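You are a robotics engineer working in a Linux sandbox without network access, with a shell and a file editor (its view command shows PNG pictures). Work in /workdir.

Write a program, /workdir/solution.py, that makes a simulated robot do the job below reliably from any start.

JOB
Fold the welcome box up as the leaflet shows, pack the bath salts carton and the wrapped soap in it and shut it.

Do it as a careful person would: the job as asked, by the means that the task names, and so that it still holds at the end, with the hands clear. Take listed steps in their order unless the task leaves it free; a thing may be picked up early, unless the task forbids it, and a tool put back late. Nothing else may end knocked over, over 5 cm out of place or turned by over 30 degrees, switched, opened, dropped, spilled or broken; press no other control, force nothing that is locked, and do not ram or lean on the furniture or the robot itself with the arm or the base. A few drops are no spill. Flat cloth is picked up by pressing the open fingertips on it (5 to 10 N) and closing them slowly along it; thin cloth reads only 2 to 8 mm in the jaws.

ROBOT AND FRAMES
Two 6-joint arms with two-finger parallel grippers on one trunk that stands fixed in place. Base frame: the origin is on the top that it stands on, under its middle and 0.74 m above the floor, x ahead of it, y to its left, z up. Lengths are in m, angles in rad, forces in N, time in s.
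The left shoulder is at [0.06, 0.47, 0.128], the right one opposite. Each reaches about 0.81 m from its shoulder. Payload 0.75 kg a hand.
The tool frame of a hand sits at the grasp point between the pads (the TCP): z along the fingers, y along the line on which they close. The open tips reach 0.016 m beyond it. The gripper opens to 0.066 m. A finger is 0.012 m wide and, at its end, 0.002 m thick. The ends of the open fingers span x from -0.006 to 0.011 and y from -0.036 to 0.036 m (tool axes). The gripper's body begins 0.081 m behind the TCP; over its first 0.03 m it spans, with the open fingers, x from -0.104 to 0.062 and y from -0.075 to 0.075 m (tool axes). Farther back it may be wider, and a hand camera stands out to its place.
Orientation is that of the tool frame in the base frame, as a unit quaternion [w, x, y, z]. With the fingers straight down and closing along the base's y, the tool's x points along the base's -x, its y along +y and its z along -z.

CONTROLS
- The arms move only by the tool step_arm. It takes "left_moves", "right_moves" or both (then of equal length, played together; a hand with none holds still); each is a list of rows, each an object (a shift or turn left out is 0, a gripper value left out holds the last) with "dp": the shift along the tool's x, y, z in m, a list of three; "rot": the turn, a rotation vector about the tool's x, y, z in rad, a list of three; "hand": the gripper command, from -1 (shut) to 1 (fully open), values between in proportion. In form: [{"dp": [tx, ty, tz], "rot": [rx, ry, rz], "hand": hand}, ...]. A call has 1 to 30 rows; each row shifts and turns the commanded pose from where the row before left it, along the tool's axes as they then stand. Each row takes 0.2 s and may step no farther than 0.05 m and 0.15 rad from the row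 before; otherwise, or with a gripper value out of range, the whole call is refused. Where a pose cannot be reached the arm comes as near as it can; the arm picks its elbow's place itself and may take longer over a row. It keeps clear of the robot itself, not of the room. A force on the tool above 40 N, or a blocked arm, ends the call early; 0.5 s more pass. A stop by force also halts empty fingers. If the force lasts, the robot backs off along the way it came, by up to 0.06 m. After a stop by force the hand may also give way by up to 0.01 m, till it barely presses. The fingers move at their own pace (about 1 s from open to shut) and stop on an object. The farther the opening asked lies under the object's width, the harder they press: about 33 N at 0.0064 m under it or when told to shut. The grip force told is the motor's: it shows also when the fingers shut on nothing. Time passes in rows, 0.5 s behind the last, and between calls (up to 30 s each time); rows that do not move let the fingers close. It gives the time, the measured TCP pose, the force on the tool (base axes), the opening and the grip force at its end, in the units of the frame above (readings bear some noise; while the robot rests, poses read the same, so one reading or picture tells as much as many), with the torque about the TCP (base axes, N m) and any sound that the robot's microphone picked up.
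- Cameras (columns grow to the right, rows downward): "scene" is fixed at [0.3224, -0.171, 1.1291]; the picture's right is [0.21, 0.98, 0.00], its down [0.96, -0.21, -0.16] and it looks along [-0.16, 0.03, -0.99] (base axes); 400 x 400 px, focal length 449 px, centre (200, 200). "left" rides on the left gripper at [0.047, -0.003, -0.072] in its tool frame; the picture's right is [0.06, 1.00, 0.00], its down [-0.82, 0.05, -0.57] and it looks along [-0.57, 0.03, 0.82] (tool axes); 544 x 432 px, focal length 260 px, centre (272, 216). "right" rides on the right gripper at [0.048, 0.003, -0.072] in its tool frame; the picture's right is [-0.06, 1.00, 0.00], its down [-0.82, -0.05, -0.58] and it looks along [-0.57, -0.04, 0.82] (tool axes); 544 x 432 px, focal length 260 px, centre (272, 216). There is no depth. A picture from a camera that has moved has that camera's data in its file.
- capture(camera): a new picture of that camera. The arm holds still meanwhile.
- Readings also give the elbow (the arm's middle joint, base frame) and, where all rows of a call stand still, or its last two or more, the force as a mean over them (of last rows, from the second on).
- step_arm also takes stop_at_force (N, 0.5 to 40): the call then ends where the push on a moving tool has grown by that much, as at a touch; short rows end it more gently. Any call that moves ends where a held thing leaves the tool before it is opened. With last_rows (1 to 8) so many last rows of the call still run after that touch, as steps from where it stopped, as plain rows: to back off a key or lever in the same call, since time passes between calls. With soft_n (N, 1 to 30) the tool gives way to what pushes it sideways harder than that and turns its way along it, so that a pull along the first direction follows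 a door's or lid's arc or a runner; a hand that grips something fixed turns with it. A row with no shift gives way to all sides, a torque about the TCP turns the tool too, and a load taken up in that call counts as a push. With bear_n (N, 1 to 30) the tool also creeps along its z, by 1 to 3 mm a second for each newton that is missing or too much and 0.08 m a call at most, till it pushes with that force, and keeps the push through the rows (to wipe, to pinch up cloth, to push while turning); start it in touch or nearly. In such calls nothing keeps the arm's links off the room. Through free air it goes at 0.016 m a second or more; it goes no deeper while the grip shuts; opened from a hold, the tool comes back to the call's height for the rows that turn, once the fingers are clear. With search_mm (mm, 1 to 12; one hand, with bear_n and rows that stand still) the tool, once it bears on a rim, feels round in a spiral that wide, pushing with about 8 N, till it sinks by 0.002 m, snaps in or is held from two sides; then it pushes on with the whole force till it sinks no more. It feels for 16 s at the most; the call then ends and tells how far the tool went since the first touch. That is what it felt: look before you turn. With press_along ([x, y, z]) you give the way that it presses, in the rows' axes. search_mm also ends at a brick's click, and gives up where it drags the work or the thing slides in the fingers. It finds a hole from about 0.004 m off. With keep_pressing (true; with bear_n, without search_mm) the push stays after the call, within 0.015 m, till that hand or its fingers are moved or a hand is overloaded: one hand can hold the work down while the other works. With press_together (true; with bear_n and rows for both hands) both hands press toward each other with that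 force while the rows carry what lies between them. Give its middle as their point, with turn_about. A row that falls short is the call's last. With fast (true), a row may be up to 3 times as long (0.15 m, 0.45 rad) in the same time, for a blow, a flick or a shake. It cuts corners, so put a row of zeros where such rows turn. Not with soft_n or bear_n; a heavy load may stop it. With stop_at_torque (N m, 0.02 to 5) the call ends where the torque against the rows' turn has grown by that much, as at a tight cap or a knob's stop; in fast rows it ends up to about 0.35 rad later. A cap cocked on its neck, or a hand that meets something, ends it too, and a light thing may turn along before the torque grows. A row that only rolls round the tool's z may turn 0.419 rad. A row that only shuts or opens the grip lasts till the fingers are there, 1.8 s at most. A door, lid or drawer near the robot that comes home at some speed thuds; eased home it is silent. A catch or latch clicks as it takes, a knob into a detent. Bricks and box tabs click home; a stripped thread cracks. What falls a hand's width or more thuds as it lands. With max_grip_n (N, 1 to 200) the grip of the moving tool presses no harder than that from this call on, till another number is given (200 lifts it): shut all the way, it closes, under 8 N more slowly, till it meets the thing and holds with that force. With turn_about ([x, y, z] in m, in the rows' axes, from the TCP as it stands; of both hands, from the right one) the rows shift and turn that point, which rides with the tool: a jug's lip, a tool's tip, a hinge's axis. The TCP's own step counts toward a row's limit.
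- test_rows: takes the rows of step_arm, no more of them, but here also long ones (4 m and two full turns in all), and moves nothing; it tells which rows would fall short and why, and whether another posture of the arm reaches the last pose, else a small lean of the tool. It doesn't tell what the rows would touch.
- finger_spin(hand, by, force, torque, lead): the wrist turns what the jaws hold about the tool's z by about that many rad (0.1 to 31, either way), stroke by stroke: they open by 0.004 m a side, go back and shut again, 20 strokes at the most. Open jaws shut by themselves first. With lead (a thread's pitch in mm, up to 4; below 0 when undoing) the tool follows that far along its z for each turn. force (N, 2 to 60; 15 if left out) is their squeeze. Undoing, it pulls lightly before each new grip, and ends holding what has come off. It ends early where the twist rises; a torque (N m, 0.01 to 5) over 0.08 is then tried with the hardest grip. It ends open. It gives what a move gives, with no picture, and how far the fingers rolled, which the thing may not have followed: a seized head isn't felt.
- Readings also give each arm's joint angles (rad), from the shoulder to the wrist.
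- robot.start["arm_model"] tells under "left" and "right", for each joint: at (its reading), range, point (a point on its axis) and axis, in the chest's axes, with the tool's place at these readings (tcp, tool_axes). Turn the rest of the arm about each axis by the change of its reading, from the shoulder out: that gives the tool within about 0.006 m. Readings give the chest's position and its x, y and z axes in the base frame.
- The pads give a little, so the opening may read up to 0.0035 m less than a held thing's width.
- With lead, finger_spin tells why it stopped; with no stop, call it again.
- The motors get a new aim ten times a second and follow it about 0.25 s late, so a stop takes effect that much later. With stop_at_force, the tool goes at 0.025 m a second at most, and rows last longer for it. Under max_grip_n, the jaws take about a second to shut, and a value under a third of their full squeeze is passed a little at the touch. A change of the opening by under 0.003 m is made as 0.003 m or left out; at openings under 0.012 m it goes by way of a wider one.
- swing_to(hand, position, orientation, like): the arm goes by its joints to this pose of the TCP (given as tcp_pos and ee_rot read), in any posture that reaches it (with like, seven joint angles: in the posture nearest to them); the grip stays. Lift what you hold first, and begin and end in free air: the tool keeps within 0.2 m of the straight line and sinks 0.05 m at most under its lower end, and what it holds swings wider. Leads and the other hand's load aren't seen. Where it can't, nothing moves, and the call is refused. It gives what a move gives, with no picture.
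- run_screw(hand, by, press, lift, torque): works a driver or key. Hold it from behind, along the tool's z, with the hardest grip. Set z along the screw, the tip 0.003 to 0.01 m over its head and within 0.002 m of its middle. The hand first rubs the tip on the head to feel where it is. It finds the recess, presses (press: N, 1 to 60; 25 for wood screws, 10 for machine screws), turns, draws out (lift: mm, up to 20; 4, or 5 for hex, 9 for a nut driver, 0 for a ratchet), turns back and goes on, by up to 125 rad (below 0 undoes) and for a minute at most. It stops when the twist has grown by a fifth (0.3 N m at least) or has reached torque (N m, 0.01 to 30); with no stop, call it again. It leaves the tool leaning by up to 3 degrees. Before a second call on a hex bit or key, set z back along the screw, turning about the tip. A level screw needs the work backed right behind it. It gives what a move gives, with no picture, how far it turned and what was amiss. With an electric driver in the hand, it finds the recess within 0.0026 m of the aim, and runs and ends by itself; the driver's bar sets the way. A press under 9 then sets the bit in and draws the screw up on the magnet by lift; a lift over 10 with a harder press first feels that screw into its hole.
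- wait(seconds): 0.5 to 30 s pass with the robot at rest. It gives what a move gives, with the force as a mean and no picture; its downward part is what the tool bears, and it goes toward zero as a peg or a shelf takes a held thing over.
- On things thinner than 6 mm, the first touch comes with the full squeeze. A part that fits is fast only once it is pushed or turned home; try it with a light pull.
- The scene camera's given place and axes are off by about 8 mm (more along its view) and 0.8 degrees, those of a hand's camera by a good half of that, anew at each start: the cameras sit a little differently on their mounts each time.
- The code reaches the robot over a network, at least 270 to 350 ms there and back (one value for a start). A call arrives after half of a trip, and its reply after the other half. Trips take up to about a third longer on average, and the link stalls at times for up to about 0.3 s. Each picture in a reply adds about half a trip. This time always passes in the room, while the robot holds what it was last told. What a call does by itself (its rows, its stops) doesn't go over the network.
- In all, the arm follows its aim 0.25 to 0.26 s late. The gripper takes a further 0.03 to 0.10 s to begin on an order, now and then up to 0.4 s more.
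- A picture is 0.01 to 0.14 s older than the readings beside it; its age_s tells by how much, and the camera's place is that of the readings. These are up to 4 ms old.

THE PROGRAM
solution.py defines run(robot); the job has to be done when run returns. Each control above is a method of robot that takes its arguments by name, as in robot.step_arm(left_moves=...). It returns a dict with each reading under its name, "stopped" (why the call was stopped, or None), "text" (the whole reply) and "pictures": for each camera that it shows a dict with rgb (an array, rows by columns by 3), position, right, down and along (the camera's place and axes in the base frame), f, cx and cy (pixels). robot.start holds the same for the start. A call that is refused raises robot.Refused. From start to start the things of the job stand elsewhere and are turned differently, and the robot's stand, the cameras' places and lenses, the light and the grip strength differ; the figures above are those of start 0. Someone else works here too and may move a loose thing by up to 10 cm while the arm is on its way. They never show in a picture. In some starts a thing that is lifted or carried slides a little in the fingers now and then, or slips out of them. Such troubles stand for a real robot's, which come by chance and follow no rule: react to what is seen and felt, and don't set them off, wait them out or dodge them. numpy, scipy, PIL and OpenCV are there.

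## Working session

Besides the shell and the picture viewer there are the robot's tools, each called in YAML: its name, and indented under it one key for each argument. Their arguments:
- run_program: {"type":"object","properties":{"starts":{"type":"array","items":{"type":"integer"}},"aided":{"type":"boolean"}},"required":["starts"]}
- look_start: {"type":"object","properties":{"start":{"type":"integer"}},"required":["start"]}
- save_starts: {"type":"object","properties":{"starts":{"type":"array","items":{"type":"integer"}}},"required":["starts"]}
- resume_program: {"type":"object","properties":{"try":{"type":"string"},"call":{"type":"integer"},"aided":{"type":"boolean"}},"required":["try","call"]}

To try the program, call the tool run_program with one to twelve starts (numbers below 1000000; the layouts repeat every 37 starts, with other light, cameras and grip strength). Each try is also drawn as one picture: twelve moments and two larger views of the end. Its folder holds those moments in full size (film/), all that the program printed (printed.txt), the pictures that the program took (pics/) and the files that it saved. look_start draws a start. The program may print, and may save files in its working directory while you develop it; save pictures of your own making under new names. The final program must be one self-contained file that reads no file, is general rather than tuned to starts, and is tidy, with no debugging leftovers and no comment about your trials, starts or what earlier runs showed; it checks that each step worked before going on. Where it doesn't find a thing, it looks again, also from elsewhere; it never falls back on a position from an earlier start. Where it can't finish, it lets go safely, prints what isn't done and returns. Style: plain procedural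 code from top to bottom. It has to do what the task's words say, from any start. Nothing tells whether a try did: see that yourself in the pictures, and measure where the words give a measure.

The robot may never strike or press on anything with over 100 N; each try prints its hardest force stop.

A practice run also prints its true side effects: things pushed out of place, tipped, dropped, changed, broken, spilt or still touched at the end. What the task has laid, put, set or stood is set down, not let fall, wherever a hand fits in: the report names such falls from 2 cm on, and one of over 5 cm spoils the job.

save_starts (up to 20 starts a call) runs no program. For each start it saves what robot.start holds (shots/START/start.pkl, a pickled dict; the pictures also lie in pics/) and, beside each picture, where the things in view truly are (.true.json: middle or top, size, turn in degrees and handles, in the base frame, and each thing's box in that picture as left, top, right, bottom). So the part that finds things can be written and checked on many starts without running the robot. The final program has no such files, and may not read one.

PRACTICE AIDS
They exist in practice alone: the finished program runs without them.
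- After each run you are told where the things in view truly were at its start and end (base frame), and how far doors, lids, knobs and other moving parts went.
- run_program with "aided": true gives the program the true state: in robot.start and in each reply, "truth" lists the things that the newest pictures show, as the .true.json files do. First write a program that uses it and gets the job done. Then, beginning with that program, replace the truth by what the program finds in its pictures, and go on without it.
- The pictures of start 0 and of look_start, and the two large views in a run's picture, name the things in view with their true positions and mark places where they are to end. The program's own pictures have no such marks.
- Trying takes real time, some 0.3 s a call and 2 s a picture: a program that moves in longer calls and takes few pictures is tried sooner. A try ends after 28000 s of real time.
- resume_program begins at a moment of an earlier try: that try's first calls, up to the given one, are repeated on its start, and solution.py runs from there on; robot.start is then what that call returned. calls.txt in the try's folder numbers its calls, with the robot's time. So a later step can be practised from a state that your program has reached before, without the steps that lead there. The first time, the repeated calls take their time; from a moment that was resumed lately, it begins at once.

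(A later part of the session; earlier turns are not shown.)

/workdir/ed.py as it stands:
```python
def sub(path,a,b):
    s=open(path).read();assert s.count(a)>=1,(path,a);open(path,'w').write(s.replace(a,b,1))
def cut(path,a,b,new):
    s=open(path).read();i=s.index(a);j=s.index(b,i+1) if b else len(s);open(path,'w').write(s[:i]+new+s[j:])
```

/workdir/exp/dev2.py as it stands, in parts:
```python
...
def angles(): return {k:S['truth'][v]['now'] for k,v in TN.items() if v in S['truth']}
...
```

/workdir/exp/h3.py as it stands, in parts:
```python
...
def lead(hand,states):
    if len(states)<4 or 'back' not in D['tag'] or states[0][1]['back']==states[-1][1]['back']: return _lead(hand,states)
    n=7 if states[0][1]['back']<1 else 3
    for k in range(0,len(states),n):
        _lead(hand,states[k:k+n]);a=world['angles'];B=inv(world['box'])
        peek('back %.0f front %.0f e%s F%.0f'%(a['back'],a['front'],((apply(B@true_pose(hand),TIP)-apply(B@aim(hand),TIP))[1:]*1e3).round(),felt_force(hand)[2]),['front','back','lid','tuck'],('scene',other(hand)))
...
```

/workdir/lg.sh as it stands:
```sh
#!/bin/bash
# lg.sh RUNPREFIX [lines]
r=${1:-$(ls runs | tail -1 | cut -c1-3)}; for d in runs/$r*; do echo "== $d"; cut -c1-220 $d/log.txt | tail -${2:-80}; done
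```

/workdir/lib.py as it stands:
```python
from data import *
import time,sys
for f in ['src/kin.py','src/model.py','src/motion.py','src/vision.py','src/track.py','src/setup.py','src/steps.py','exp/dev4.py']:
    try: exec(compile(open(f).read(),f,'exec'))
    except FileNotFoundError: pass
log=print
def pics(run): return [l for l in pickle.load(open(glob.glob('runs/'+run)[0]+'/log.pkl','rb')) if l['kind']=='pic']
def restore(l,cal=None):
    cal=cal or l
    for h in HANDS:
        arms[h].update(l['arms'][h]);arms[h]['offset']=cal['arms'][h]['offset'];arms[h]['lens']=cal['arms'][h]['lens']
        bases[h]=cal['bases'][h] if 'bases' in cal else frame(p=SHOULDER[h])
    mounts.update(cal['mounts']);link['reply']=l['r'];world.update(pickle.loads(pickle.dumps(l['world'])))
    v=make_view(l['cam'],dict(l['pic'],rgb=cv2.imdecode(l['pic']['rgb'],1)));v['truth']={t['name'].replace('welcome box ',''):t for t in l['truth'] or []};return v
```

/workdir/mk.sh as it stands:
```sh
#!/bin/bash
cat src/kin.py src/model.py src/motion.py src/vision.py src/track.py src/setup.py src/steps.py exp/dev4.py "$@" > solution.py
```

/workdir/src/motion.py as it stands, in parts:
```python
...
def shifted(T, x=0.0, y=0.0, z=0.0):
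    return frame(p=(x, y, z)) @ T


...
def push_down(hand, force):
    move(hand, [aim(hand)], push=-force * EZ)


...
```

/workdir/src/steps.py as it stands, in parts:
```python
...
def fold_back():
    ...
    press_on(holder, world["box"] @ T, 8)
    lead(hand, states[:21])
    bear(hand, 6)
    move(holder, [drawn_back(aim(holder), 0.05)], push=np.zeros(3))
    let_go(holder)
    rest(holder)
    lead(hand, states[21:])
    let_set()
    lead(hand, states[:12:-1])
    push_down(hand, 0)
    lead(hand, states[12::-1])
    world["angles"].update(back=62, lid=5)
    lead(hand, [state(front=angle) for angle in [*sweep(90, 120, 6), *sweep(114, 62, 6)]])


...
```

```bash
cd /workdir && cat src/motion.py
```

```text
# ---------------------------------------------------------------- what is known

class Trouble(Exception):
    """A step did not go as planned."""


class NoRoom(Trouble):
    """A step cannot be done where things now stand."""


link = {}
arms = {hand: {"offset": np.zeros(6), "lead": np.zeros(6), "push": np.zeros(3), "gap": FULL_GAP, "at work": False}
        for hand in HANDS}
mounts = dict.fromkeys(HANDS + ("scene",), np.eye(4))
world = {"box": np.eye(4), "angles": dict.fromkeys(NAMES[1:], 0.0), "tabs": dict.fromkeys(HANDS, 0),
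         "table": (-1.0, 1.0), "clutter": np.zeros((0, 4)), "items": {}}


def other(hand):
    return HANDS[hand == "left"]


def sin(degrees):
    return np.sin(np.radians(degrees))


def cos(degrees):
    return np.cos(np.radians(degrees))


def shifted(T, x=0.0, y=0.0, z=0.0):
    return frame(p=(x, y, z)) @ T


def drawn_back(T, distance):
    return T @ frame(p=(0, 0, -distance))


def tool_pose(place, z, x, point=TIP):
    """The tool pose with these axes that has `point` of the tool at `place`."""
    z = unit(z)
    x = unit(np.asarray(x, float) - z * (z @ x))
    R = np.c_[x, np.cross(z, x), z]
    return frame(R, np.asarray(place, float) - R @ point)


# ---------------------------------------------------------------- moving the arms

STIFFNESS = np.array([55, 210, 190, 50, 70, 9.0])
SAG = np.radians([0, 0.12, 0.1, 0.3, 0.2, 0])
FRICTION = np.radians([0.12, 0.13, 0.13, 0.2, 0.2, 0.16])


def act(control, **arguments):
    reply = link["reply"] = getattr(link["robot"], control)(**arguments)
    if "locking" in world:
        world["tabs"][world["locking"]] += reply["text"].count("click")
    return reply


def motor_joints(hand):
    return unchain(read_pose(link["reply"], hand), read_joints(link["reply"], hand))


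def true_pose(hand):
    return forward(hand, motor_joints(hand) + arms[hand]["offset"])


def aim(hand):
    return forward(hand, arms[hand]["aim"])


def felt_force(hand):
    return np.array(link["reply"][hand + "_contact_force"])


def felt_gap(hand):
    return link["reply"][hand + "_finger_gap"]


def command_for(hand, q):
    """The joint angles to ask for, so that the soft joints come to rest at q."""
    arm = arms[hand]
    arm["lead"] = np.clip(arm["lead"] + (q - arm["aim"]) / 0.002, -1, 1)
    arm["aim"] = q
    axes, places, weight = arm_statics(hand, q)
    torque = np.cross(axes, apply(forward(hand, q), TIP) - places) @ arm["push"]
    return q - arm["offset"] - SAG * weight + (FRICTION + 0.0013 * abs(weight)) * arm["lead"] + torque / STIFFNESS


def swing(hand, q):
    """Go straight through joint space: by the robot's own swing, or row by row where it declines."""
    arm = arms[hand]
    arm["push"] = np.zeros(3)
    stops = np.linspace(arm["aim"], q, int(abs(q - arm["aim"]).max() / 1.3) + 2)
    for start, end in zip(stops, stops[1:]):
        asked = command_for(hand, end)
        T = chain(asked)
        x, y, z, w = Rotation.from_matrix(T[:3, :3]).as_quat()
        try:
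            act("swing_to", hand=hand, position=(SHOULDER[hand] + T[:3, 3]).tolist(), orientation=[w, x, y, z],
                like=np.insert(asked * JOINT_SIGNS[hand], 2, 0).tolist())
            arm["sent"] = T
        except link["robot"].Refused:
            arm["aim"] = start
            count = int((abs(end - start) * [16, 16, 16, 11, 11, 11]).sum()) + 2
            move(hand, [forward(hand, p) for p in np.linspace(start, end, count)[1:]], 0.04)
        if link["reply"]["stopped"]:
            take_up_pose(hand)
            raise Trouble(link["reply"]["stopped"])


def take_up_pose(hand):
    """Go on from where the arm really is; a stop also sets the other arm's command to its reading."""
    arm = arms[hand]
    arm["aim"] = motor_joints(hand) + arm["offset"]
    arm["push"] = np.zeros(3)
    arm["sent"] = chain(command_for(hand, arm["aim"]))
    if link["reply"].get("stopped"):
        arms[other(hand)]["sent"] = read_pose(link["reply"], other(hand))


def lines(stops, step):
    """Poses in small steps from each stop to the next."""
    path = [stops[0]]
    for A, B in zip(stops, stops[1:]):
        turn, shift = rotvec(A[:3, :3].T @ B[:3, :3]), B[:3, 3] - A[:3, 3]
        count = int(max(np.linalg.norm(shift) / step, np.linalg.norm(turn) / 0.1)) + 1
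        path += [frame(A[:3, :3] @ rot(turn * k / count), A[:3, 3] + shift * k / count) for k in range(1, count + 1)]
    return path


def row_to(hand, T):
    arm = arms[hand]
    D = inv(arm["sent"]) @ chain(command_for(hand, inverse(hand, T, arm["aim"])))
    shift, turn = D[:3, 3].round(4), rotvec(D[:3, :3]).round(3)
    arm["sent"] = arm["sent"] @ frame(rot(turn), shift)
    return {"dp": shift.tolist(), "rot": turn.tolist()}


def grip_value(gap):
    return float(np.clip(2 * gap / FULL_GAP - 1, -1, 1))


def move(hand, poses, step=0.015, gap=None, push=None):
    """Lead the tool through poses, while the opening and the tip's push change evenly to new values."""
    arm = arms[hand]
    path = lines([aim(hand), *poses], step)
    pushes = np.linspace(arm["push"], arm["push"] if push is None else push, len(path))
    gaps = np.linspace(arm["gap"], arm["gap"] if gap is None else gap, len(path))
    for first in range(1, len(path), 30):
        rows = []
        for T, arm["push"], arm["gap"] in zip(path[first:first + 30], pushes[first:], gaps[first:]):
            rows.append(row_to(hand, T))
            if gap is not None:
                rows[-1]["hand"] = grip_value(arm["gap"])
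        try:
            reply = act("step_arm", **{hand + "_moves": rows})
            short = [words for words in ("out of reach", "would meet") if words in reply["text"]]
            reason = reply["stopped"] or " ".join(short)
        except link["robot"].Refused as refusal:
            reason = str(refusal)
        if reason:
            take_up_pose(hand)
            raise Trouble(reason)


def set_gap(hand, gap):
    if gap != arms[hand]["gap"]:
        arms[hand]["gap"] = gap
        for _ in range(3):
            if not act("step_arm", **{hand + "_moves": [{"hand": grip_value(gap)}]})["stopped"]:
                return
            take_up_pose(hand)


def push_down(hand, force):
    move(hand, [aim(hand)], push=-force * EZ)


def bear(hand, force, free=None):
    """Push down with this force beyond what the hand felt when free."""
    if free is None:
        free = felt_force(hand)[2]
        push_down(hand, force)
    for _ in range(4):
        missing = force - (felt_force(hand)[2] - free)
        if missing > 1.5:
            push_down(hand, min(0.7 * missing, 5) - arms[hand]["push"][2])


def press_on(hand, T, force):
    """Feel down to a surface near the pose T and bear on it."""
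    move(hand, [shifted(T, z=0.009)])
    move(hand, [shifted(T, z=0.004)], 0.002)
    free = felt_force(hand)[2]
    for _ in range(12):
        if felt_force(hand)[2] - free < 2.5:
            move(hand, [shifted(aim(hand), z=-0.001)])
    bear(hand, force, free)


# ---------------------------------------------------------------- keeping clear

BODY = np.array([[(-112, -22, -136), (-60, 22, -95)], [(-62, -15, -135), (-20, 15, -105)],
                 [(20, -12, -92), (62, 12, -64)], [(-22, -75, -111), (22, 75, -81)],
                 [(-30, -35, -225), (30, 35, -111)]]) / 1000
FINGER = np.array([[(-7, 0, 4), (11, 6, 16)], [(-10, 0, -10), (13, 12, 4)], [(-15, 0, -28), (17, 20, -10)],
                   [(-21, 0, -50), (22, 31, -28)], [(-25, 0, -81), (25, 37, -50)]]) / 1000
CORNERS = np.array([(i, j, k) for i in (0, 1) for j in (0, 1) for k in (0, 1)])
POST = np.array([(-0.26 * max(z - 0.07, 0), 0, z, np.interp(z, (0.025, 0.1, 0.7), (0.053, 0.03, 0.05)))
                 for z in np.arange(0, 0.7, 0.025)])
FEET = np.array([(SHOULDER[hand][0] - back, SHOULDER[hand][1], z, radius)
                 for hand in HANDS for back, z, radius in ((0, 0.01, 0.105), (0.11, 0.03, 0.06), (0.16, 0.03, 0.06))])
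FIXTURES = np.r_[POST, FEET]


def hand_blocks(gap):
    finger = FINGER + [0, gap / 2, 0]
    return np.concatenate([BODY, finger, finger * [1, -1, 1]])


def block_corners(blocks):
    return (blocks[:, :1] + CORNERS * (blocks[:, 1:] - blocks[:, :1])).reshape(-1, 3)


def balls(points, radius=0.0):
    return np.c_[points, np.full(len(points), radius)]


def link_balls(hand, q):
    places = arm_statics(hand, q)[1]
    return balls(np.r_[np.linspace(places[0], places[2], 7), np.linspace(places[2], places[3], 10)], 0.04)


def arm_balls(hand, q, gap):
    return np.r_[link_balls(hand, q), balls(apply(forward(hand, q), block_corners(hand_blocks(gap))), 0.005)]


def box_points(box, angles):
    frames = panel_frames(angles)
    return np.concatenate([apply(box @ frames[name], SURFACE[name]) for name in NAMES])


def item_block(name):
    return np.array([[-ITEMS[name] / 2, ITEMS[name] / 2]])


def item_balls(but=None):
    return np.concatenate([np.zeros((0, 4))] + [balls(apply(pose, block_corners(item_block(name)) * [length, 1, 1]))
                                                for name, pose in world["items"].items() if name != but for length in (1, 0.33)])


def scenery():
    return np.r_[FIXTURES, world["clutter"]]


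def surroundings(hand, but=None):
    partner, items = arms[other(hand)], item_balls(but)
    outside = (abs(apply(inv(world["box"]), items[:, :3])[:, :2]) > [0.08, 0.056]).any(1)
    return np.r_[scenery(), items[outside | (world["angles"]["back"] < 50)], arm_balls(other(hand), partner["aim"], partner["gap"])]


def block_distance(T, blocks, things):
    local = apply(inv(T), things[:, :3])
    close = np.linalg.norm(local - [0, 0, -0.1], axis=1) - things[:, 3] < 0.19
    beyond = abs(local[close, None] - blocks.mean(1)) - abs(blocks[:, 1] - blocks[:, 0]) / 2
    distance = np.linalg.norm(np.maximum(beyond, 0), axis=2) + np.minimum(beyond.max(2), 0)
    return (distance - things[close, 3:]).min(initial=0.06)


def ball_distance(a, b):
    return (cdist(a[:, :3], b[:, :3]) - a[:, 3:] - b[:, 3]).min(initial=1.0)


def clearance(hand, q, gap, things, card, handling=False):
    """The least room round the arm; while it handles something, its fingers may touch the card and the table's top."""
    T, blocks, links = forward(hand, q), hand_blocks(gap), link_balls(hand, q)
    parts = np.r_[links, balls(apply(T, block_corners(blocks)))]
    parts[len(links) + 8 * len(BODY):, 2] += 0.02 * handling
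    off_table = np.max([parts[:, 2], world["table"][0] - parts[:, 0], parts[:, 0] - world["table"][1]], 0) - parts[:, 3]
    return min(off_table.min(), block_distance(T, blocks, np.r_[things, links[:7]]),
               block_distance(T, BODY if handling else blocks, balls(card)), ball_distance(links[3:], np.r_[things, balls(card[::4])]))


def joint_paths(hand, poses):
    """The joints' way along poses in either wrist posture, each with its room to the limits."""
    first = inverse(hand, poses[0])
    for start in (first, inverse(hand, poses[0], first + np.pi * np.eye(6)[3])):
        Q = [start]
        for T in poses[1:]:
            Q.append(inverse(hand, T, Q[-1]))
        Q = np.unwrap(Q, axis=0)
        wrists = [np.linalg.norm((drawn_back(T, WRIST_TO_TCP)[:3, 3] - SHOULDER[hand])[:2]) for T in poses]
        yield Q, min((Q - JOINT_RANGE[:, 0]).min(), (JOINT_RANGE[:, 1] - Q).min(), Q[:, 2].min() - 0.45,
                     abs(Q[:, 4]).min() - 0.2, 4 * (min(wrists) - 0.14))


def best_way(hand, options, cards, gap, things):
    """Of (cost, poses, label) options, the one that the arm follows most freely: its score, joint angles and label."""
    ranked = [(min(room / 0.2, 1), cost + 0.02 * abs(Q[0] - arms[hand]["aim"]).max(), Q, label)
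              for cost, poses, label in options for Q, room in joint_paths(hand, poses) if room > 0]
    best = (-np.inf, None, None)
    for ease, cost, Q, label in sorted(ranked, key=lambda way: way[1] - way[0]):
        for k, q in enumerate(Q):
            if ease - cost <= best[0] or ease < 0:
                break
            ease = min(ease, clearance(hand, q, gap, things, cards[min(k, len(cards) - 1)], True) / 0.015)
        if ease - cost > best[0] and ease >= 0:
            best = (ease - cost, Q, label)
    return best


def raised(q, by):
    """The posture with the wrist this much higher, and drawn in toward the shoulder."""
    T = chain(q)
    out = drawn_back(T, WRIST_TO_TCP)[:2, 3]
    inward = -unit(out) * np.clip(np.linalg.norm(out) - 0.09, 0, 1.2 * by)
    return np.r_[unchain(shifted(T, *inward, by))[:3], q[3:]]


def travel(hand, q, gap=FULL_GAP):
    """Bring the arm to joint angles q by the lowest way that keeps clear of everything."""
    set_gap(hand, gap)
    start, things = arms[hand]["aim"], surroundings(hand)
    card = box_points(world["box"], world["angles"])
    rooms = {}

    def room(a, b):
        key = (a.tobytes(), b.tobytes())
        if key not in rooms:
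            count = int((abs(b - a) * [20, 20, 20, 8, 8, 5]).max()) + 2
            rooms[key] = min(clearance(hand, p, gap, things, card) for p in np.linspace(a, b, count))
        return rooms[key]

    enough = min(0.035, room(start, start) - 0.003, room(q, q) - 0.003)
    ways = [[start, q]] + [[start, raised(start, by), raised(q, by), q] for by in (0.05, 0.1, 0.15, 0.22)]
    ways += [[start, raised(start, by), raised(REST[hand], by), raised(q, by), q] for by in (0, 0.08, 0.16)]
    best = (-np.inf, None)
    for way in ways:
        best = max(best, (min(room(a, b) for a, b in zip(way, way[1:])), way), key=lambda pair: pair[0])
        if best[0] >= enough:
            break
    if best[0] < min(0.0, enough):
        raise Trouble("no free way for the %s arm" % hand)
    for p in best[1][1:]:
        if abs(p - arms[hand]["aim"]).max() > 1e-6:
            swing(hand, p)


REST = {hand: inverse(hand, tool_pose([0.22, side * 0.26, 0.33], [0, -side * sin(22), -cos(22)], side * EY))
        for hand, side in (("left", 1), ("right", -1))}


def rest(hand):
    travel(hand, REST[hand])
```

```bash
cd /workdir && cat src/model.py src/setup.py src/main.py; cat exp/dev4.py; cat exp/h3.py; cat st3.py; cat rs.py
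```

```text
# ---------------------------------------------------------------- the box
# Box frame: origin under the middle of the floor, x along its length, y toward the lid, z up.

CARD = 0.0016
SALTS, SOAP = "bath salts carton", "wrapped soap"
ITEMS = {SALTS: np.array([0.085, 0.05, 0.017]), SOAP: np.array([0.075, 0.048, 0.018])}


def make_panels():
    """Each panel: name, parent, a point and the axis of its crease, its outline on the flat blank."""
    def mirrored(half):
        return half + [(-x, y) for x, y in half[::-1]]
    notch = [(10.5 * np.sin(a), -112.8 + 10.5 * np.cos(a)) for a in np.radians([12, 38, 64, 90])]
    corner = [(52 + 22 * np.cos(a), 252 + 22 * np.sin(a)) for a in np.radians([0, 22, 45, 68, 90])]
    ear = [(83.3, 58.2), (131.5, 58.2), (135.4, 62.2), (135.4, 95.7), (110.3, 109.9), (83.3, 111.5)]
    wing = [(77.5, 115.4), (85, 116.8), (95, 121.4), (105, 130.3), (115, 143.5), (126.7, 162), (126.7, 201.3),
            (77.5, 218.2)]
    table = [("floor", None, (0, 0), EX, mirrored([(85.7, -56), (85.7, 56)])),
             ("front", "floor", (0, -56), -EX, mirrored(notch + [(83.3, -112.8), (83.3, -56)])),
             ("back", "floor", (0, 56), EX, mirrored([(83.3, 56), (83.3, 112.8)])),
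             ("lid", "back", (0, 112.8), EX, mirrored([(77.5, 112.8), (77.5, 222.6)])),
             ("tuck", "lid", (0, 222.6), EX, mirrored([(74, 222.6)] + corner))]
    for s, side in ((1, "+"), (-1, "-")):
        for name, parent, x, outline in (
                ("front ear", "front", 83.3, [(x, -y) for x, y in ear[::-1]]),
                ("back ear", "back", 83.3, ear),
                ("wing", "lid", 77.5, wing),
                ("outer", "floor", 85.7, [(85.7, -56.8), (142.8, -56.8), (142.8, 56.8), (85.7, 56.8)]),
                ("rim", "outer" + side, 142.8, [(142.8, -54), (147.6, -54), (147.6, 54), (142.8, 54)]),
                ("inner", "rim" + side, 147.6, [(147.6, -53.5), (203.3, -51), (203.3, 51), (147.6, 53.5)])):
            table.append((name + side, parent, (s * x, 0), -s * EY, [(s * x, y) for x, y in outline[::s]]))
    return {name: {"parent": parent, "pivot": np.array([x / 1000, y / 1000, CARD / 2]), "axis": axis,
                   "outline": np.array(outline) / 1000} for name, parent, (x, y), axis, outline in table}


def inside(outline, points):
    a, b = outline, np.roll(outline, -1, 0)
    x, y = points[:, :1], points[:, 1:2]
    crossed = (a[:, 1] > y) != (b[:, 1] > y)
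    at = a[:, 0] + (y - a[:, 1]) * (b[:, 0] - a[:, 0]) / (b[:, 1] - a[:, 1] + 1e-12)
    return (crossed & (x < at)).sum(1) % 2 == 1


def make_edges():
    """Points along the panels' outlines and the floor's slots: panel, place, direction, cut or creased."""
    loops = [(k, panel["outline"]) for k, panel in enumerate(PANELS.values())]
    slot = np.array([(-1.8, -12), (-1.8, 12), (1.8, 12), (1.8, -12)])
    slots = [(0, (slot + (x, y)) / 1000) for x in (-81.3, 81.3) for y in (-29.7, 29.7)]
    rows = []
    for k, outline in loops + slots:
        for a, b in zip(outline, np.roll(outline, -1, 0)):
            count = max(1, round(np.linalg.norm(b - a) / 0.004))
            rows += [(k, *(a + (b - a) * (i + 0.5) / count), CARD / 2, *unit(b - a), 0) for i in range(count)]
    rows = np.array(rows)
    panel, place, along = rows[:, 0].astype(int), rows[:, 1:4], rows[:, 4:]
    beyond = place + 0.0004 * np.cross(along, EZ)
    creased = np.any([inside(outline, beyond) & (panel != k) for k, outline in loops], 0)
    return {"panel": panel, "place": place, "along": along, "creased": creased}


def make_surface(name):
    grid = np.mgrid[-0.21:0.21:0.014, -0.119:0.28:0.014].reshape(2, -1).T
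    grid = grid[inside(PANELS[name]["outline"], grid)]
    return np.r_[np.c_[grid, np.full(len(grid), CARD / 2)], EDGES["place"][EDGES["panel"] == NAMES.index(name)][::2]]


PANELS = make_panels()
NAMES = list(PANELS)
EDGES = make_edges()
SURFACE = {name: make_surface(name) for name in NAMES}


def panel_frames(angles):
    """Where each panel is carried from its place on the flat blank, for fold angles in degrees."""
    frames = {"floor": np.eye(4)}
    for name in NAMES[1:]:
        panel = PANELS[name]
        frames[name] = frames[panel["parent"]] @ turn_about(panel["pivot"], panel["axis"], np.radians(angles.get(name, 0)))
    return frames


# ---------------------------------------------------------------- getting ready

BOTTLE = np.array([0.02, 0.02, 0.036])


def raise_arms(robot):
    link.update(robot=robot, reply=robot.start)
    for hand in HANDS:
        take_up_pose(hand)
        tool = shifted(read_pose(robot.start, hand), *SHOULDER[hand])
        arms[hand]["lens"] = inv(tool) @ camera_pose(robot.start["pictures"][hand])
    for hand in HANDS:
        swing(hand, raised(arms[hand]["aim"], 0.12))
        swing(hand, REST[hand])


def overview():
    for hand in HANDS:
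        rest(hand)
    return take_views()


def look_round():
    """Views from the resting poses, and then with the arms turned to either side."""
    for turn in (0, 0.5, -0.5):
        for hand in HANDS:
            travel(hand, raised(REST[hand], 0.15 * abs(turn)) + np.sign(SHOULDER[hand][1]) * turn * np.eye(6)[0])
        yield take_views()


def map_room():
    """Note how far each place on the table is from the robot's feet, and from the clutter."""
    places = TABLE[..., :2].reshape(-1, 2)
    rooms = [(cdist(places, low[:, :2]) - low[:, 3]).min(1) for things in (FIXTURES, world["clutter"]) for low in [things[things[:, 2] < 0.06]]]
    world["room"] = np.stack(rooms, 1).reshape(*TABLE.shape[:2], 2).astype(np.float32)


def note_clutter(views):
    """Find the leaflet (in the first three views) and the shampoo bottle, which are to stay where they are."""
    face = leaflet_points(np.linspace(-1, 1, 21), np.linspace(0, 1, 12))
    foot = leaflet_points((-1, 1), np.linspace(0, 2, 12)) * [1, 1, 0]
    world["clutter"] = balls(apply(find_leaflet(views[:3], world["facing"]), np.r_[face, foot]), 0.008)
    soap, _ = find_block(views, SOAP, ITEMS[SOAP], frame(p=(*MIDDLE, ITEMS[SOAP][2] / 2)), 0.45)
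    bottle, fit = find_block(views, SOAP, BOTTLE, frame(p=(*MIDDLE, BOTTLE[2] / 2)), 0.45, soap[:3, 3])
    if fit > 0.25:
        world["clutter"] = np.r_[world["clutter"], balls(apply(bottle, [(0, 0, -0.01), (0, 0, 0.025)]), 0.022)]
    map_room()


def note_item(views, name, enough=0.28):
    """See whether an item is still where it was, else where it is now; tells whether it is in sight."""
    size, known = ITEMS[name], world["items"].get(name)
    near, reach = ((*MIDDLE, 0), 0.45) if known is None else (flat_pose(known), 0.14)
    seen, fit = find_block(views, name, size, shifted(on_table(*near), z=size[2] / 2), reach)
    if fit > enough and (known is None or np.linalg.norm((seen - known)[:3] @ [0.03, 0, 0, 1]) > 0.016):
        world["items"][name] = seen
    return fit > enough


def survey(views):
    """Find the blank, calibrate both arms on it, and find what else is on the table."""
    world["box"], fit = find_blank(views, (*MIDDLE, 0), (0.3, 0.4, np.pi))
    if fit < 0.2:
        raise Trouble("the flat box is not in sight")
    world["facing"] = 0.0 if world["box"][0, 1] > 0 else np.pi
    note_clutter(views)
    near, views = flat_pose(world["box"]), []
    for hand in HANDS:
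        rest(other(hand))
        for q in viewpoints(hand, 8):
            travel(hand, q)
            views.append(take_view(hand))
    views = overview() + views
    calibrate(views, [fit_outline(view, find_blank([view], near, (0.08, 0.08, 0.2))[0]) for view in views])
    if (calibrate(views, [fit_outline(view, world["box"]) for view in views]) > 5).sum() > 3:
        raise Trouble("the views of the flat box do not agree")
    world["edge"] = find_table_edge(views, world["facing"])
    world["table"] = sorted([world["edge"], world["edge"] + 2 * np.cos(world["facing"])])
    note_clutter(views)
    for name in ITEMS:
        note_item(views[:3], name)


def get_ready():
    for views in look_round():
        try:
            return survey(views)
        except Trouble as trouble:
            print("looking round: %s" % trouble)
            set_calibration(np.zeros((7, 6)))
    raise Trouble("the flat box could not be made out")


def run(robot):
    try:
        raise_arms(robot)
        get_ready()
        do_job(Counter())
        print("The box is folded, packed and shut.")
    except Trouble as trouble:
        print("Not done: %s." % trouble)
        with suppress(Trouble):
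            let_go_both()


# ================= dev harness
import builtins,pickle,time,traceback,sys
np.set_printoptions(precision=3,suppress=True,linewidth=200,legacy='1.25')
LOG=[];D={'n':0,'truth':{},'pics':0}
def log(*a):
    with open('log.txt','a') as f: builtins.print(D['n'],*a,file=f)
TN={'front':'front wall','back':'back wall','lid':'lid','tuck':'tuck flap'}
for s_,n_ in (('+','right'),('-','left')):
    TN.update({'front ear'+s_:n_+' front ear','back ear'+s_:n_+' back ear','wing'+s_:n_+' lid wing','outer'+s_:n_+' outer wall','rim'+s_:n_+' wall top','inner'+s_:n_+' inner wall'})
def note(r):
    for t in r.get('truth',[]) or []: D['truth'][t['name'].replace('welcome box ','')]=dict(t,n=D['n'])
def snapshot(): return pickle.loads(pickle.dumps({'world':world,'arms':arms,'mounts':mounts,'bases':bases}))
class Proxy:
    def __init__(s,robot): s.r=robot;s.Refused=robot.Refused;s.start=robot.start;note(robot.start)
    def __getattr__(s,name):
        def call(**kw):
            try: r=getattr(s.r,name)(**kw)
            except s.Refused as e: D['n']+=1;log('REFUSED',name,str(e)[:100]);raise
            D['n']+=1
            if name=='capture':
                note(r);cam=kw['camera'];pic=r['pictures'][cam];D['pics']+=1
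                LOG.append({'kind':'pic','tag':D.get('tag',''),'n':D['n'],'cam':cam,'pic':dict(pic,rgb=cv2.imencode('.jpg',pic['rgb'],[1,96,cv2.IMWRITE_JPEG_SAMPLING_FACTOR,cv2.IMWRITE_JPEG_SAMPLING_FACTOR_444])[1].ravel()),'truth':r.get('truth'),'r':{k:v for k,v in link['reply'].items() if k not in('pictures','truth')},**snapshot()})
            else:
                extra=[l for l in r['text'].split('\n') if not l.startswith(('left_','right_','chest','time','left joints','right joints','stops so far'))]
                if extra: log('  !',[e[:90] for e in extra])
                for h in HANDS:
                    if (h+'_moves' in kw or kw.get('hand')==h) and np.linalg.norm(np.array(r[h+'_contact_force'])+arms[h]['push'])>14: log('  FORCE',h,r[h+'_contact_force'])
                LOG.append({'kind':'move','n':D['n'],'name':name,'r':{k:v for k,v in r.items() if k not in('pictures','truth','text')},'aim':{h:arms[h].get('aim') for h in HANDS}})
            return r
        return call
def where(): return ' '.join(f.name for f in traceback.extract_tb(sys.exc_info()[2]))+' '+repr(sys.exc_info()[1])
SH=lambda k:k.replace('front ear','fe').replace('back ear','be').replace('outer','o').replace('inner','i').replace('rim','r').replace('wing','w').replace('front','F').replace('back','B').replace('lid','L').replace('tuck','T')
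def true_box():
    b=D['truth'].get('welcome box');return None if b is None else on_table(*b['centre'][:2],np.radians(b['yaw']))
def report(views,worked=()):
    B=true_box();a=world['angles'];s='  look %.2f (%.0f,%.0f,%.0f)'%(agreement(views),*world['box'][:2,3]*1000,np.degrees(yaw_of(world['box'])))
    if B is not None and 'OFF' in D:
        E=inv(D['OFF']@B)@world['box'];s+=' err(%.0f,%.0f,%.0f)'%(*E[:2,3]*1000,np.degrees(yaw_of(E)))
    for k in NAMES[1:]:
        t=D['truth'].get(TN[k]);fresh=t is not None and t['n']>=D['n']-3
        if k in worked or abs(a[k]-D.get('last',{}).get(k,0))>4 or fresh and abs(t['now']-a[k])>4: s+=' %s=%.0f'%(SH(k),a[k])+('/%.0f'%t['now'] if fresh else '')
    D['last']=dict(a);log(s)
STOP=lambda s,tries:tries[s[0]]>=(12 if "up" in s[0] else 5)
STATE=None
def instrument():
    global look,next_step,print,get_ready
    _look=look;_next=next_step;_ready=get_ready
    def look(worked=(),*a,**k):
        v=_look(worked,*a,**k);report(v,worked);return v
    def next_step(tries):
        LOG.append({'kind':'step','n':D['n'],'tries':dict(tries),'wood':dict(wood_tones),'OFF':D.get('OFF'),**snapshot()})
        s=_next(tries);D['tag']=s[0] if s else 'end';LOG[-1]['tag']=D['tag']
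        log('#%d'%(sum(l['kind']=='step' for l in LOG)-1),D['tag'],*[x for x in (s or [])[3:] if isinstance(x,str)],'t=%.0f cpu=%.0f p%d'%(link['reply']['time'],time.process_time(),D['pics']))
        if s and (STOP(s,tries)): raise KeyboardInterrupt
        return s
    def print(*a): builtins.print(*a);log('  PRINT',*a,where()[:-len(repr(sys.exc_info()[1]))] if sys.exc_info()[0] else '')
    def get_ready():
        _ready();B=true_box()
        if B is not None: D['OFF']=world['box']@inv(B)
        log('ready',flat_pose(world['box']),'edge %.3f'%world['edge'],{k[0]:flat_pose(v) for k,v in world['items'].items()})
def run(robot):
    open('log.txt','w').close();robot=Proxy(robot);instrument()
    try:
        if STATE:
            import base64,zlib
            S=pickle.loads(zlib.decompress(base64.b64decode(STATE)));link.update(robot=robot,reply=robot.start);D['n']=S['n']
            if S['OFF'] is not None: D['OFF']=S['OFF']
            world.update(S['world']);mounts.update(S['mounts']);bases.update(S['bases']);wood_tones.update(S['wood'])
            for h in HANDS: arms[h].update(S['arms'][h])
            act('wait',seconds=0.5)
            main(Counter(S['tries']))
        else:
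            raise_arms(robot);get_ready();main(Counter())
    except KeyboardInterrupt: log('stopped')
    except Exception: log(traceback.format_exc()[-700:])
    finally: pickle.dump(LOG,open('log.pkl','wb'))
def main(tries): do_job(tries)

def peek(tag,keys,cams=('left','right','scene')):
    D['tag']=tag;n=D['n']
    for c in cams: link['robot'].capture(camera=c)
    T=D['truth'];loc=lambda k:(apply(inv(world['box'])@D['OFF'],T[k]['centre'])*1000).round()[1:]
    log('   ',tag,*['%s=%.0f@%s'%(SH(k),T[TN[k]]['now'],loc(TN[k])) for k in keys if TN[k] in T and T[TN[k]]['n']>n],'box',loc('welcome box'),'p%d'%D['pics'])
_lead=lead
def lead(hand,states):
    if len(states)<4 or 'back' not in D['tag'] or states[0][1]['back']==states[-1][1]['back']: return _lead(hand,states)
    n=7 if states[0][1]['back']<1 else 3
    for k in range(0,len(states),n):
        _lead(hand,states[k:k+n]);a=world['angles'];B=inv(world['box'])
        peek('back %.0f front %.0f e%s F%.0f'%(a['back'],a['front'],((apply(B@true_pose(hand),TIP)-apply(B@aim(hand),TIP))[1:]*1e3).round(),felt_force(hand)[2]),['front','back','lid','tuck'],('scene',other(hand)))
STOP=lambda s,tries:tries[s[0]]>D.setdefault('t0',tries[s[0]]) or 'back' not in s[0]
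exec(open('lib.py').read())
for d in sorted(glob.glob('runs/'+sys.argv[1]+'*')):
    L=pickle.load(open(d+'/log.pkl','rb'));tag=''
    for i,l in enumerate(L):
        if 'world' in l: S=l;bases.update(S['bases'])
        if l['kind']=='step': tag=l['tag'];M=[]
        if l['kind']=='move' and 'back wall' in tag and l['name']=='wait':
            M=[m for m in L[:i] if m['kind']=='move'][-9:]+[m for m in L[i+1:] if m['kind']=='move'][:4];B=inv(S['world']['box'])
            hand=[h for h in HANDS if l['r'][h+'_grasp_force']>10][0];s=''
            for m in M[:4]+M[8:]:
                link['reply']=m['r'];arms[hand]['offset']=S['arms'][hand]['offset'];t,a=apply(B@true_pose(hand),TIP)*1e3,apply(B@forward(hand,m['aim'][hand]),TIP)*1e3
                s+=' (%3.0f %3.0f F%2.0f)'%(t[1]-a[1],t[2]-a[2],m['r'][hand+'_contact_force'][2])
            print(d[5:],hand[0],'AB'[S['world']['facing']>0],s)
# rs.py RUNGLOB step -> exp/state.py ; prints the call to resume at
import sys,pickle,glob,zlib,base64
d=glob.glob('runs/'+sys.argv[1]+'*')[0];L=[l for l in pickle.load(open(d+'/log.pkl','rb')) if l['kind']=='step'];S=L[int(sys.argv[2])]
open('exp/state.py','w').write('\nSTATE=%r\n'%base64.b64encode(zlib.compress(pickle.dumps(S))));print(d,S['tag'],'call',S['n'])
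```

```bash
cd /workdir && python3 st3.py 071 ; echo; ./lg.sh 072 40
```

```text
071_start126 l B  (  0   1 F-0) ( -6   1 F 4) ( -5  -0 F 6) ( -4  -0 F11) (  4  -7 F 5) ( -4   1 F11) ( -5   2 F 4) (  1   0 F 2) (  1  -0 F-0)
071_start128 r B  ( -2   0 F 1) ( -5   1 F 3) ( -3   1 F 5) (  1   0 F10) (  5  -9 F 6) (  3 -13 F 2) ( -0 -10 F-1) ( -6   2 F 3) ( -5   0 F 0)
071_start130 l B  ( -0   1 F-1) ( -0   1 F-1) ( -4   1 F 2) ( -1   0 F 9) (  3  -4 F 2) ( -6   2 F 9) ( -5   2 F 4) (  1   0 F 3) ( -0   0 F-0)
071_start144 r A  ( -2   1 F 4) ( -0  -0 F 6) (  1  -1 F12) (  1  -1 F12) (  1  -6 F 3) ( -7   5 F16) ( -6   4 F 4) ( -1   1 F 2) (  1  -0 F 2)
071_start145 l B  (  1   1 F-1) (  1   2 F-0) ( -5   2 F 2) ( -2   0 F10) (  3  -5 F 5) ( -5   4 F11) ( -5   4 F 5) ( -1   1 F 2) (  0   0 F 1)
071_start146 r A  (  1  -1 F-1) (  1  -1 F-1) ( -3  -0 F 4) ( -2  -2 F10) (  1  -3 F 2) ( -2  -1 F 4) ( -1  -0 F-1) ( -0  -0 F 1) (  3   0 F 0)
071_start147 r A  (  0   0 F-0) (  0   0 F 0) ( -4   1 F 7) ( -4   1 F13) (  0  -3 F 2) ( -3  -2 F 3) ( -1  -1 F 0) (  1   1 F 4) ( -0   1 F 2)
071_start148 l B  (  0   2 F-1) ( -2   1 F 1) ( -0  -2 F 7) (  1  -2 F 7) (  7  -8 F 2) (-10  -1 F 8) ( -6  -1 F 1) ( -1   1 F 2) ( -0   0 F 0)
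071_start149 r A  ( -3   0 F 2) ( -2  -1 F 5) ( -0  -1 F 6) (  0  -2 F11) (  0  -9 F 3) ( -8   2 F15) ( -3   1 F 1) ( -0  -0 F 2) (  1   0 F 0)
071_start150 r A  (  1   1 F-0) ( -3   1 F 8) ( -0   1 F10) (  0   1 F16) (  1  -5 F 4) (  2  -3 F 5) (  0  -3 F 1) ( 17  31 F13) ( -6   1 F 2)
071_start151 r A  (  0   1 F-1) ( -2   2 F 6) ( -1   1 F16) ( -0   1 F15) (  1  -3 F 5) ( -3   2 F 4) ( -2   2 F 0) (  0   0 F 8) ( -1   1 F 1)

== runs/072_start150
173 #0 back wall up t=284 cpu=1 p0
200     back 30 front 60 e[-3. -1.] F-2 F=68@[-44.  85.] B=10@[86.  7.] L=13@[169.   1.] T=0@[250.   1.] box [ 7. 36.] p4
203     back 65 front 25 e[-8.  1.] F0 F=36@[ -2. 132.] B=48@[87.  6.] L=9@[170.   1.] T=0@[250.   2.] box [28. 57.] p6
206     back 100 front -10 e[-5.  2.] F6 F=-5@[ 71. 141.] B=96@[86.  2.] L=0@[169.   2.] T=0@[249.   2.] box [63. 58.] p8
215     back 115 front -14 e[ 3. -4.] F6 F=-19@[110. 126.] B=120@[79.  1.] L=2@[161.   3.] T=0@[242.   6.] box [78. 50.] p10
218     back 130 front -18 e[ 1. -5.] F2 F=-22@[139. 108.] L=3@[160.   2.] T=0@[240.   2.] box [88. 42.] p12
221     back 140 front -20 e[ 1. -5.] F2 F=-25@[156.  93.] L=5@[161.   1.] T=0@[241.   1.] box [96. 37.] p14
225     back 130 front -18 e[ 3. -6.] F1 F=-26@[140. 108.] L=5@[158.   3.] T=0@[237.   4.] box [88. 44.] p16
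228     back 115 front -14 e[ 2. -2.] F2 F=-20@[109. 129.] L=5@[156.   4.] T=0@[236.   6.] box [73. 54.] p18
231     back 100 front -10 e[ 2. -5.] F1 F=-24@[ 74. 134.] L=4@[139.   3.] T=0@[220.   6.] box [51. 55.] p20
234     back 85 front 5 e[ 3. -3.] F8 F=-16@[ 49. 138.] L=4@[134.   5.] T=0@[214.  11.] box [35. 55.] p22
237     back 70 front 20 e[-4.  6.] F18 F=7@[ 12. 140.] B=84@[50.  1.] L=4@[134.   5.] box [16. 57.] p24
240     back 65 front 25 e[-7.  8.] F18 F=16@[ -1. 138.] B=78@[50.  1.] L=4@[133.   5.] box [ 9. 56.] p26
244     back 50 front 40 e[-3.  5.] F3 F=37@[-22. 119.] B=66@[73.  7.] L=4@[153.  28.] box [11. 46.] p28
247     back 35 front 55 e[1. 1.] F4 F=54@[-37.  95.] B=66@[79. 15.] L=4@[149.  59.] box [ 8. 34.] p30
250     back 20 front 70 e[0. 1.] F3 F=68@[-51.  68.] B=66@[75. 21.] L=4@[131.  83.] box [ 3. 21.] p32
253     back 5 front 85 e[0. 1.] F2 B=66@[69. 26.] L=4@[108. 100.] T=0@[143. 172.] box [-1.  6.] p34
256     back 0 front 90 e[-0.  1.] F2 B=66@[67. 27.] L=4@[ 98. 104.] T=0@[127. 179.] box [-1.  2.] p36
265   look 0.53 (81,-145,-116) err(-1,-1,-0) F=58/57 B=68
265 #1 box between the arms t=390 cpu=7 p39
265 stopped
```

```bash
cd /workdir && cat src/kin.py | sed -n 1,127p; cat src/track.py
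```

```text
from collections import Counter
from contextlib import suppress
from itertools import product

import numpy as np
import cv2
from scipy.spatial.distance import cdist
from scipy.spatial.transform import Rotation

HANDS = ("left", "right")
EX, EY, EZ = np.eye(3)
SHOULDER = {"left": np.array([0.06, 0.47, 0.128]), "right": np.array([0.06, -0.47, 0.128])}
JOINT_SIGNS = {"left": np.array([-1, 1, 1, -1, 1, -1]), "right": np.ones(6)}
UPPER_ARM, FOREARM, WRIST_TO_TCP = np.array([0.05955, 0, 0.3]), 0.3, 0.1998
JOINT_RANGE = np.array([[-3.05, 3.05], [-1.81, 1.22], [0.035, 3.1], [-3.05, 3.05], [-1.83, 2.19], [-3.05, 3.05]])
FULL_GAP = 0.066
TIP = np.array([0.0025, 0, 0.016])


def rot(v):
    return cv2.Rodrigues(np.asarray(v, float))[0]


def rotvec(R):
    return Rotation.from_matrix(R).as_rotvec()


def unit(v):
    v = np.asarray(v, float)
    return v / np.linalg.norm(v)


def frame(R=np.eye(3), p=(0, 0, 0)):
    T = np.eye(4)
    T[:3, :3], T[:3, 3] = R, p
    return T


def inv(T):
    return frame(T[:3, :3].T, -T[:3, :3].T @ T[:3, 3])


def apply(T, points):
    return np.asarray(points, float) @ T[:3, :3].T + T[:3, 3]


def turn_about(point, axis, angle):
    R = rot(np.asarray(axis, float) * angle)
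    return frame(R, point - R @ point)


def read_pose(reply, hand):
    """The tool's pose from the shoulder, as the motors tell it."""
    w, x, y, z = reply[hand + "_ee_rot"]
    return frame(Rotation.from_quat([x, y, z, w]).as_matrix(), reply[hand + "_tcp_pos"] - SHOULDER[hand])


def read_joints(reply, hand):
    return np.delete(reply[hand + "_joint angles"], 2) * JOINT_SIGNS[hand]


def rz(a):
    c, s = np.cos(a), np.sin(a)
    return np.array([[c, -s, 0], [s, c, 0], [0, 0, 1.0]])


def ry(a):
    c, s = np.cos(a), np.sin(a)
    return np.array([[c, 0, s], [0, 1.0, 0], [-s, 0, c]])


def chain(q):
    """The tool's pose from the shoulder."""
    R = rz(q[0]) @ ry(q[1])
    p = R @ UPPER_ARM
    R = R @ ry(q[2])
    p = p + R[:, 2] * FOREARM
    R = R @ rz(q[3]) @ ry(q[4]) @ rz(q[5])
    return frame(R, p + R[:, 2] * WRIST_TO_TCP)


def wrap(a):
    return (a + np.pi) % (2 * np.pi) - np.pi


def unchain(T, near=None):
    """Joint angles for a tool pose from the shoulder, in the wrist posture closest to `near`."""
    w = T[:3, 3] - T[:3, 2] * WRIST_TO_TCP
    upper, bend = np.linalg.norm(UPPER_ARM), np.arctan2(UPPER_ARM[0], UPPER_ARM[2])
    waist = np.arctan2(w[1], w[0])
    elbow = np.arccos(np.clip((w @ w - upper ** 2 - FOREARM ** 2) / (2 * upper * FOREARM), -1, 1))
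    shoulder = np.arctan2(np.hypot(w[0], w[1]), w[2]) - np.arctan2(FOREARM * np.sin(elbow), upper + FOREARM * np.cos(elbow))
    M = (rz(waist) @ ry(shoulder + elbow)).T @ T[:3, :3]
    roll, pitch = np.arctan2(M[1, 2], M[0, 2]), np.arccos(np.clip(M[2, 2], -1, 1))
    if near is not None and abs(wrap(roll - near[3])) > np.pi / 2:
        roll, pitch = wrap(roll + np.pi), -pitch
    N = (rz(roll) @ ry(pitch)).T @ M
    return np.array([waist, shoulder - bend, elbow + bend, roll, pitch, np.arctan2(N[1, 0], N[0, 0])])


bases = {hand: frame(p=SHOULDER[hand]) for hand in HANDS}


def forward(hand, q):
    return bases[hand] @ chain(q)


def inverse(hand, T, near=None):
    return unchain(inv(bases[hand]) @ T, near)


def arm_statics(hand, q):
    """The joints' axes and places, and the torque of the arm's own weight about each."""
    waist = rz(q[0])
    upper = waist @ ry(q[1])
    fore = upper @ ry(q[2])
    rolled = fore @ rz(q[3])
    tool_z = (rolled @ ry(q[4]))[:, 2]
    elbow = upper @ UPPER_ARM
    wrist = elbow + fore[:, 2] * FOREARM
    axes = np.array([EZ, waist[:, 1], waist[:, 1], fore[:, 2], rolled[:, 1], tool_z])
    places = np.array([0 * elbow, 0 * elbow, elbow, wrist, wrist, wrist])
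    links = ((2, 0.8, 0.75 * elbow), (3, 1.1, elbow + 0.15 * fore[:, 2]), (5, 1.0, wrist + 0.09 * tool_z))
    torque = np.zeros(6)
    for joints, mass, centre in links:
        torque[:joints] += -9.81 * mass * np.cross(axes[:joints], centre - places[:joints])[:, 2]
    return axes, apply(bases[hand], places), torque


# ---------------------------------------------------------------- following the box as it is folded

def make_sheet():
    """Which panel lies at each millimetre of the flat blank."""
    sheet = np.full((600, 600), -1, np.int16)
    for k, panel in enumerate(PANELS.values()):
        cv2.fillPoly(sheet, [np.round(panel["outline"] * 1000 + 300).astype(np.int32)], k)
    return sheet


SHEET = make_sheet()
MARKS = {key: values[::2] for key, values in EDGES.items()}


def in_sight(eye, points, frames):
    """Which points no panel hides."""
    ends = (points - frames[:, None, :3, 3]) @ frames[:, :3, :3]
    rays = (eye - frames[:, None, :3, 3]) @ frames[:, :3, :3] - ends
    part = (CARD / 2 - ends[..., 2]) / (rays[..., 2] + 1e-12)
    x, y = ((1000 * (ends[..., k] + part * rays[..., k]) + 300.5).clip(0, 599).astype(int) for k in (0, 1))
    return ~((SHEET[y, x] == np.arange(len(frames))[:, None]) & (part > 0.001) & (part < 1)).any(0)


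def edge_map(view, width):
    """For each pixel: the direction and strength of the edge there, whether it shows wood, and whether it counts."""
    if ("edges", width) not in view:
        gx, gy = slopes(np.log(blur(view["rgb"], 0.8) + 20))
        power = (gx * gx + gy * gy).mean(2)
        field = np.dstack([(gx * gx - gy * gy).mean(2), 2 * (gx * gy).mean(2)]) / (blur(power, 2) + 0.02 ** 2)[..., None]
        sigma = np.hypot(0.7, width * view["f"] / np.linalg.norm(view["T"][:3, 3] - world["box"][:3, 3]))
        field = blur(field * view["clear"][..., None], sigma) * np.hypot(1, sigma) / 2
        field /= np.maximum(np.linalg.norm(field, axis=2, keepdims=True), 1)
        wood = cv2.erode(colours(view)["wood"].astype(np.float32), np.ones((3, 3)))
        view["edges", width] = np.dstack([field, blur(wood, sigma), view["clear"]]).astype(np.float32)
    return view["edges", width]


def evidence(views, box, angles, width):
    """For each mark on the box's edges: how much the views show of it, and how much they should."""
    frames = box @ np.array(list(panel_frames(angles).values()))
    own = frames[MARKS["panel"], :3]
    points = np.einsum("nij,nj->ni", own[..., :3], MARKS["place"]) + own[..., 3]
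    along = np.einsum("nij,nj->ni", own[..., :3], MARKS["along"])
    within = points + 0.006 * np.cross(own[..., 2], along)
    shown, due = 0, 0
    for view in views:
        pixels, ahead, inner = project(view, np.array([points, points + 0.001 * along, within]))
        (a, b, _, clear), (_, _, wood, _) = sample(edge_map(view, width), np.array([pixels, inner])).transpose(0, 2, 1)
        u, v = (ahead - pixels).T
        length = np.hypot(u, v) + 1e-9
        weight = np.minimum(length, 0.8) * clear * in_sight(view["T"][:3, 3], points, frames) * (1 - 0.6 * MARKS["creased"])
        shown = shown + weight * (a * (v * v - u * u) - 2 * b * u * v) / length ** 2 - 0.4 * wood
        due = due + weight
    return shown, due


def agreement(views, width=0.0007):
    shown, due = evidence(views, world["box"], world["angles"], width)
    return shown.sum() / (due.sum() + 10)


def fit_box(views, doubts):
    """Fit the box's place and its folds to the views; `doubts` tells by how many degrees each fold may be off."""
    box, guess = world["box"], np.array([0, 0, 0] + [world["angles"][name] for name in doubts])
    spread = np.array([0.012, 0.012, 0.09] + list(doubts.values()))
    grain = np.array([0.0015, 0.0015, 0.011] + [1.2 if name in ("back", "lid") else 2.5 for name in doubts])
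    moves = [(step, doubt / size) for step, doubt, size in zip(np.diag(grain), spread, grain)]
    moves += [(grain * ([0, way, 1] + [0] * len(doubts)), 4) for way in (1, -1)]
    linked = [({"back": 2, "lid": -2.8}, 6), ({"lid": 2, "tuck": -4}, 6)]
    linked += [({"outer" + side: 2, "rim" + side: 2.2, "inner" + side: 1.6}, doubts.get("outer" + side, 0) / 4) for side in "+-"]
    moves = [(np.array([0, 0, 0] + [steps.get(name, 0) for name in doubts]), reach) for steps, reach in linked if reach > 10] + moves
    moves += [(np.array([0, 0, 0] + [steps.get(name, 0) for name in doubts]), reach) for steps, reach in linked[:2]]

    def state(values):
        return box @ on_table(*values[:3]), dict(world["angles"], **dict(zip(doubts, values[3:])))

    def score(values, width):
        if not (-45 < values.min() and values.max() < 140):
            return -np.inf
        shown, due = evidence(views, *state(values), width)
        return (shown - 0.15 * due).sum() - np.log1p((2 * (values - guess) / spread) ** 2).sum()

    values = guess
    for width, stride, most in ((0.003, 2, 30), (0.0015, 1, 60), (0.0007, 0.5, 3), (0.0007, 0.2, 2)):
        for step, reach in moves:
            count = min(round(reach / stride), most)
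            values = max((values + k * stride * step for k in range(-count, count + 1)), key=lambda v: score(v, width))
    values[3:][(guess[3:] == 0) & (abs(values[3:]) < 10)] = 0
    world["box"], world["angles"] = state(values)


def seek_box(views):
    """Find the box, folded as it was, farther from where it was."""
    points = box_points(np.eye(4), world["angles"])[::9]

    def score(poses):
        places = apply(world["box"], placed(poses, points))
        free = (inland(places) > 0) & (from_map(world["room"], places)[..., 1] > 0)
        return ((share(views[-1:], "anything", places) - 2 * share(views[-1:], "wood", places)) * free).mean(1)

    def edge_score(poses):
        return [evidence(views, world["box"] @ on_table(*pose), world["angles"], 0.003)[0].sum() for pose in poses]

    found = [search(score, (0, 0, turn), (0.15, 0.15, 0), (0.015, 0.015, 1), 2)[0] for turn in np.arange(-0.9, 0.91, 0.06)]
    found = [search(edge_score, pose, (0.021, 0.021, 0), (0.007, 0.007, 1), 1) for pose in found]
    world["box"] = world["box"] @ on_table(*max(found, key=lambda pair: pair[1])[0])
```

```bash
cd /workdir && cp -r src old/src_ctx10a && python3 - <<'E'
from ed import *
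sub('src/steps.py','''    lead(hand, states[:12:-1])
    push_down(hand, 0)
    lead(hand, states[12::-1])
''','''    push_down(hand, 0)  # a floor that is pushed down on its way back shoves the box along
    lead(hand, [(shifted(pose, z=DELTA * (angles["back"] > 60)), angles) for pose, angles in states[::-1]])
''')
E
echo "DELTA=0.003" > exp/p.py; python3 rs.py 071_start150 5 && ./mk.sh exp/state.py exp/h3.py exp/p.py; ls runs | tail -3
```

```text
runs/071_start150 back wall up call 172
071_start150
071_start151
072_start150
```

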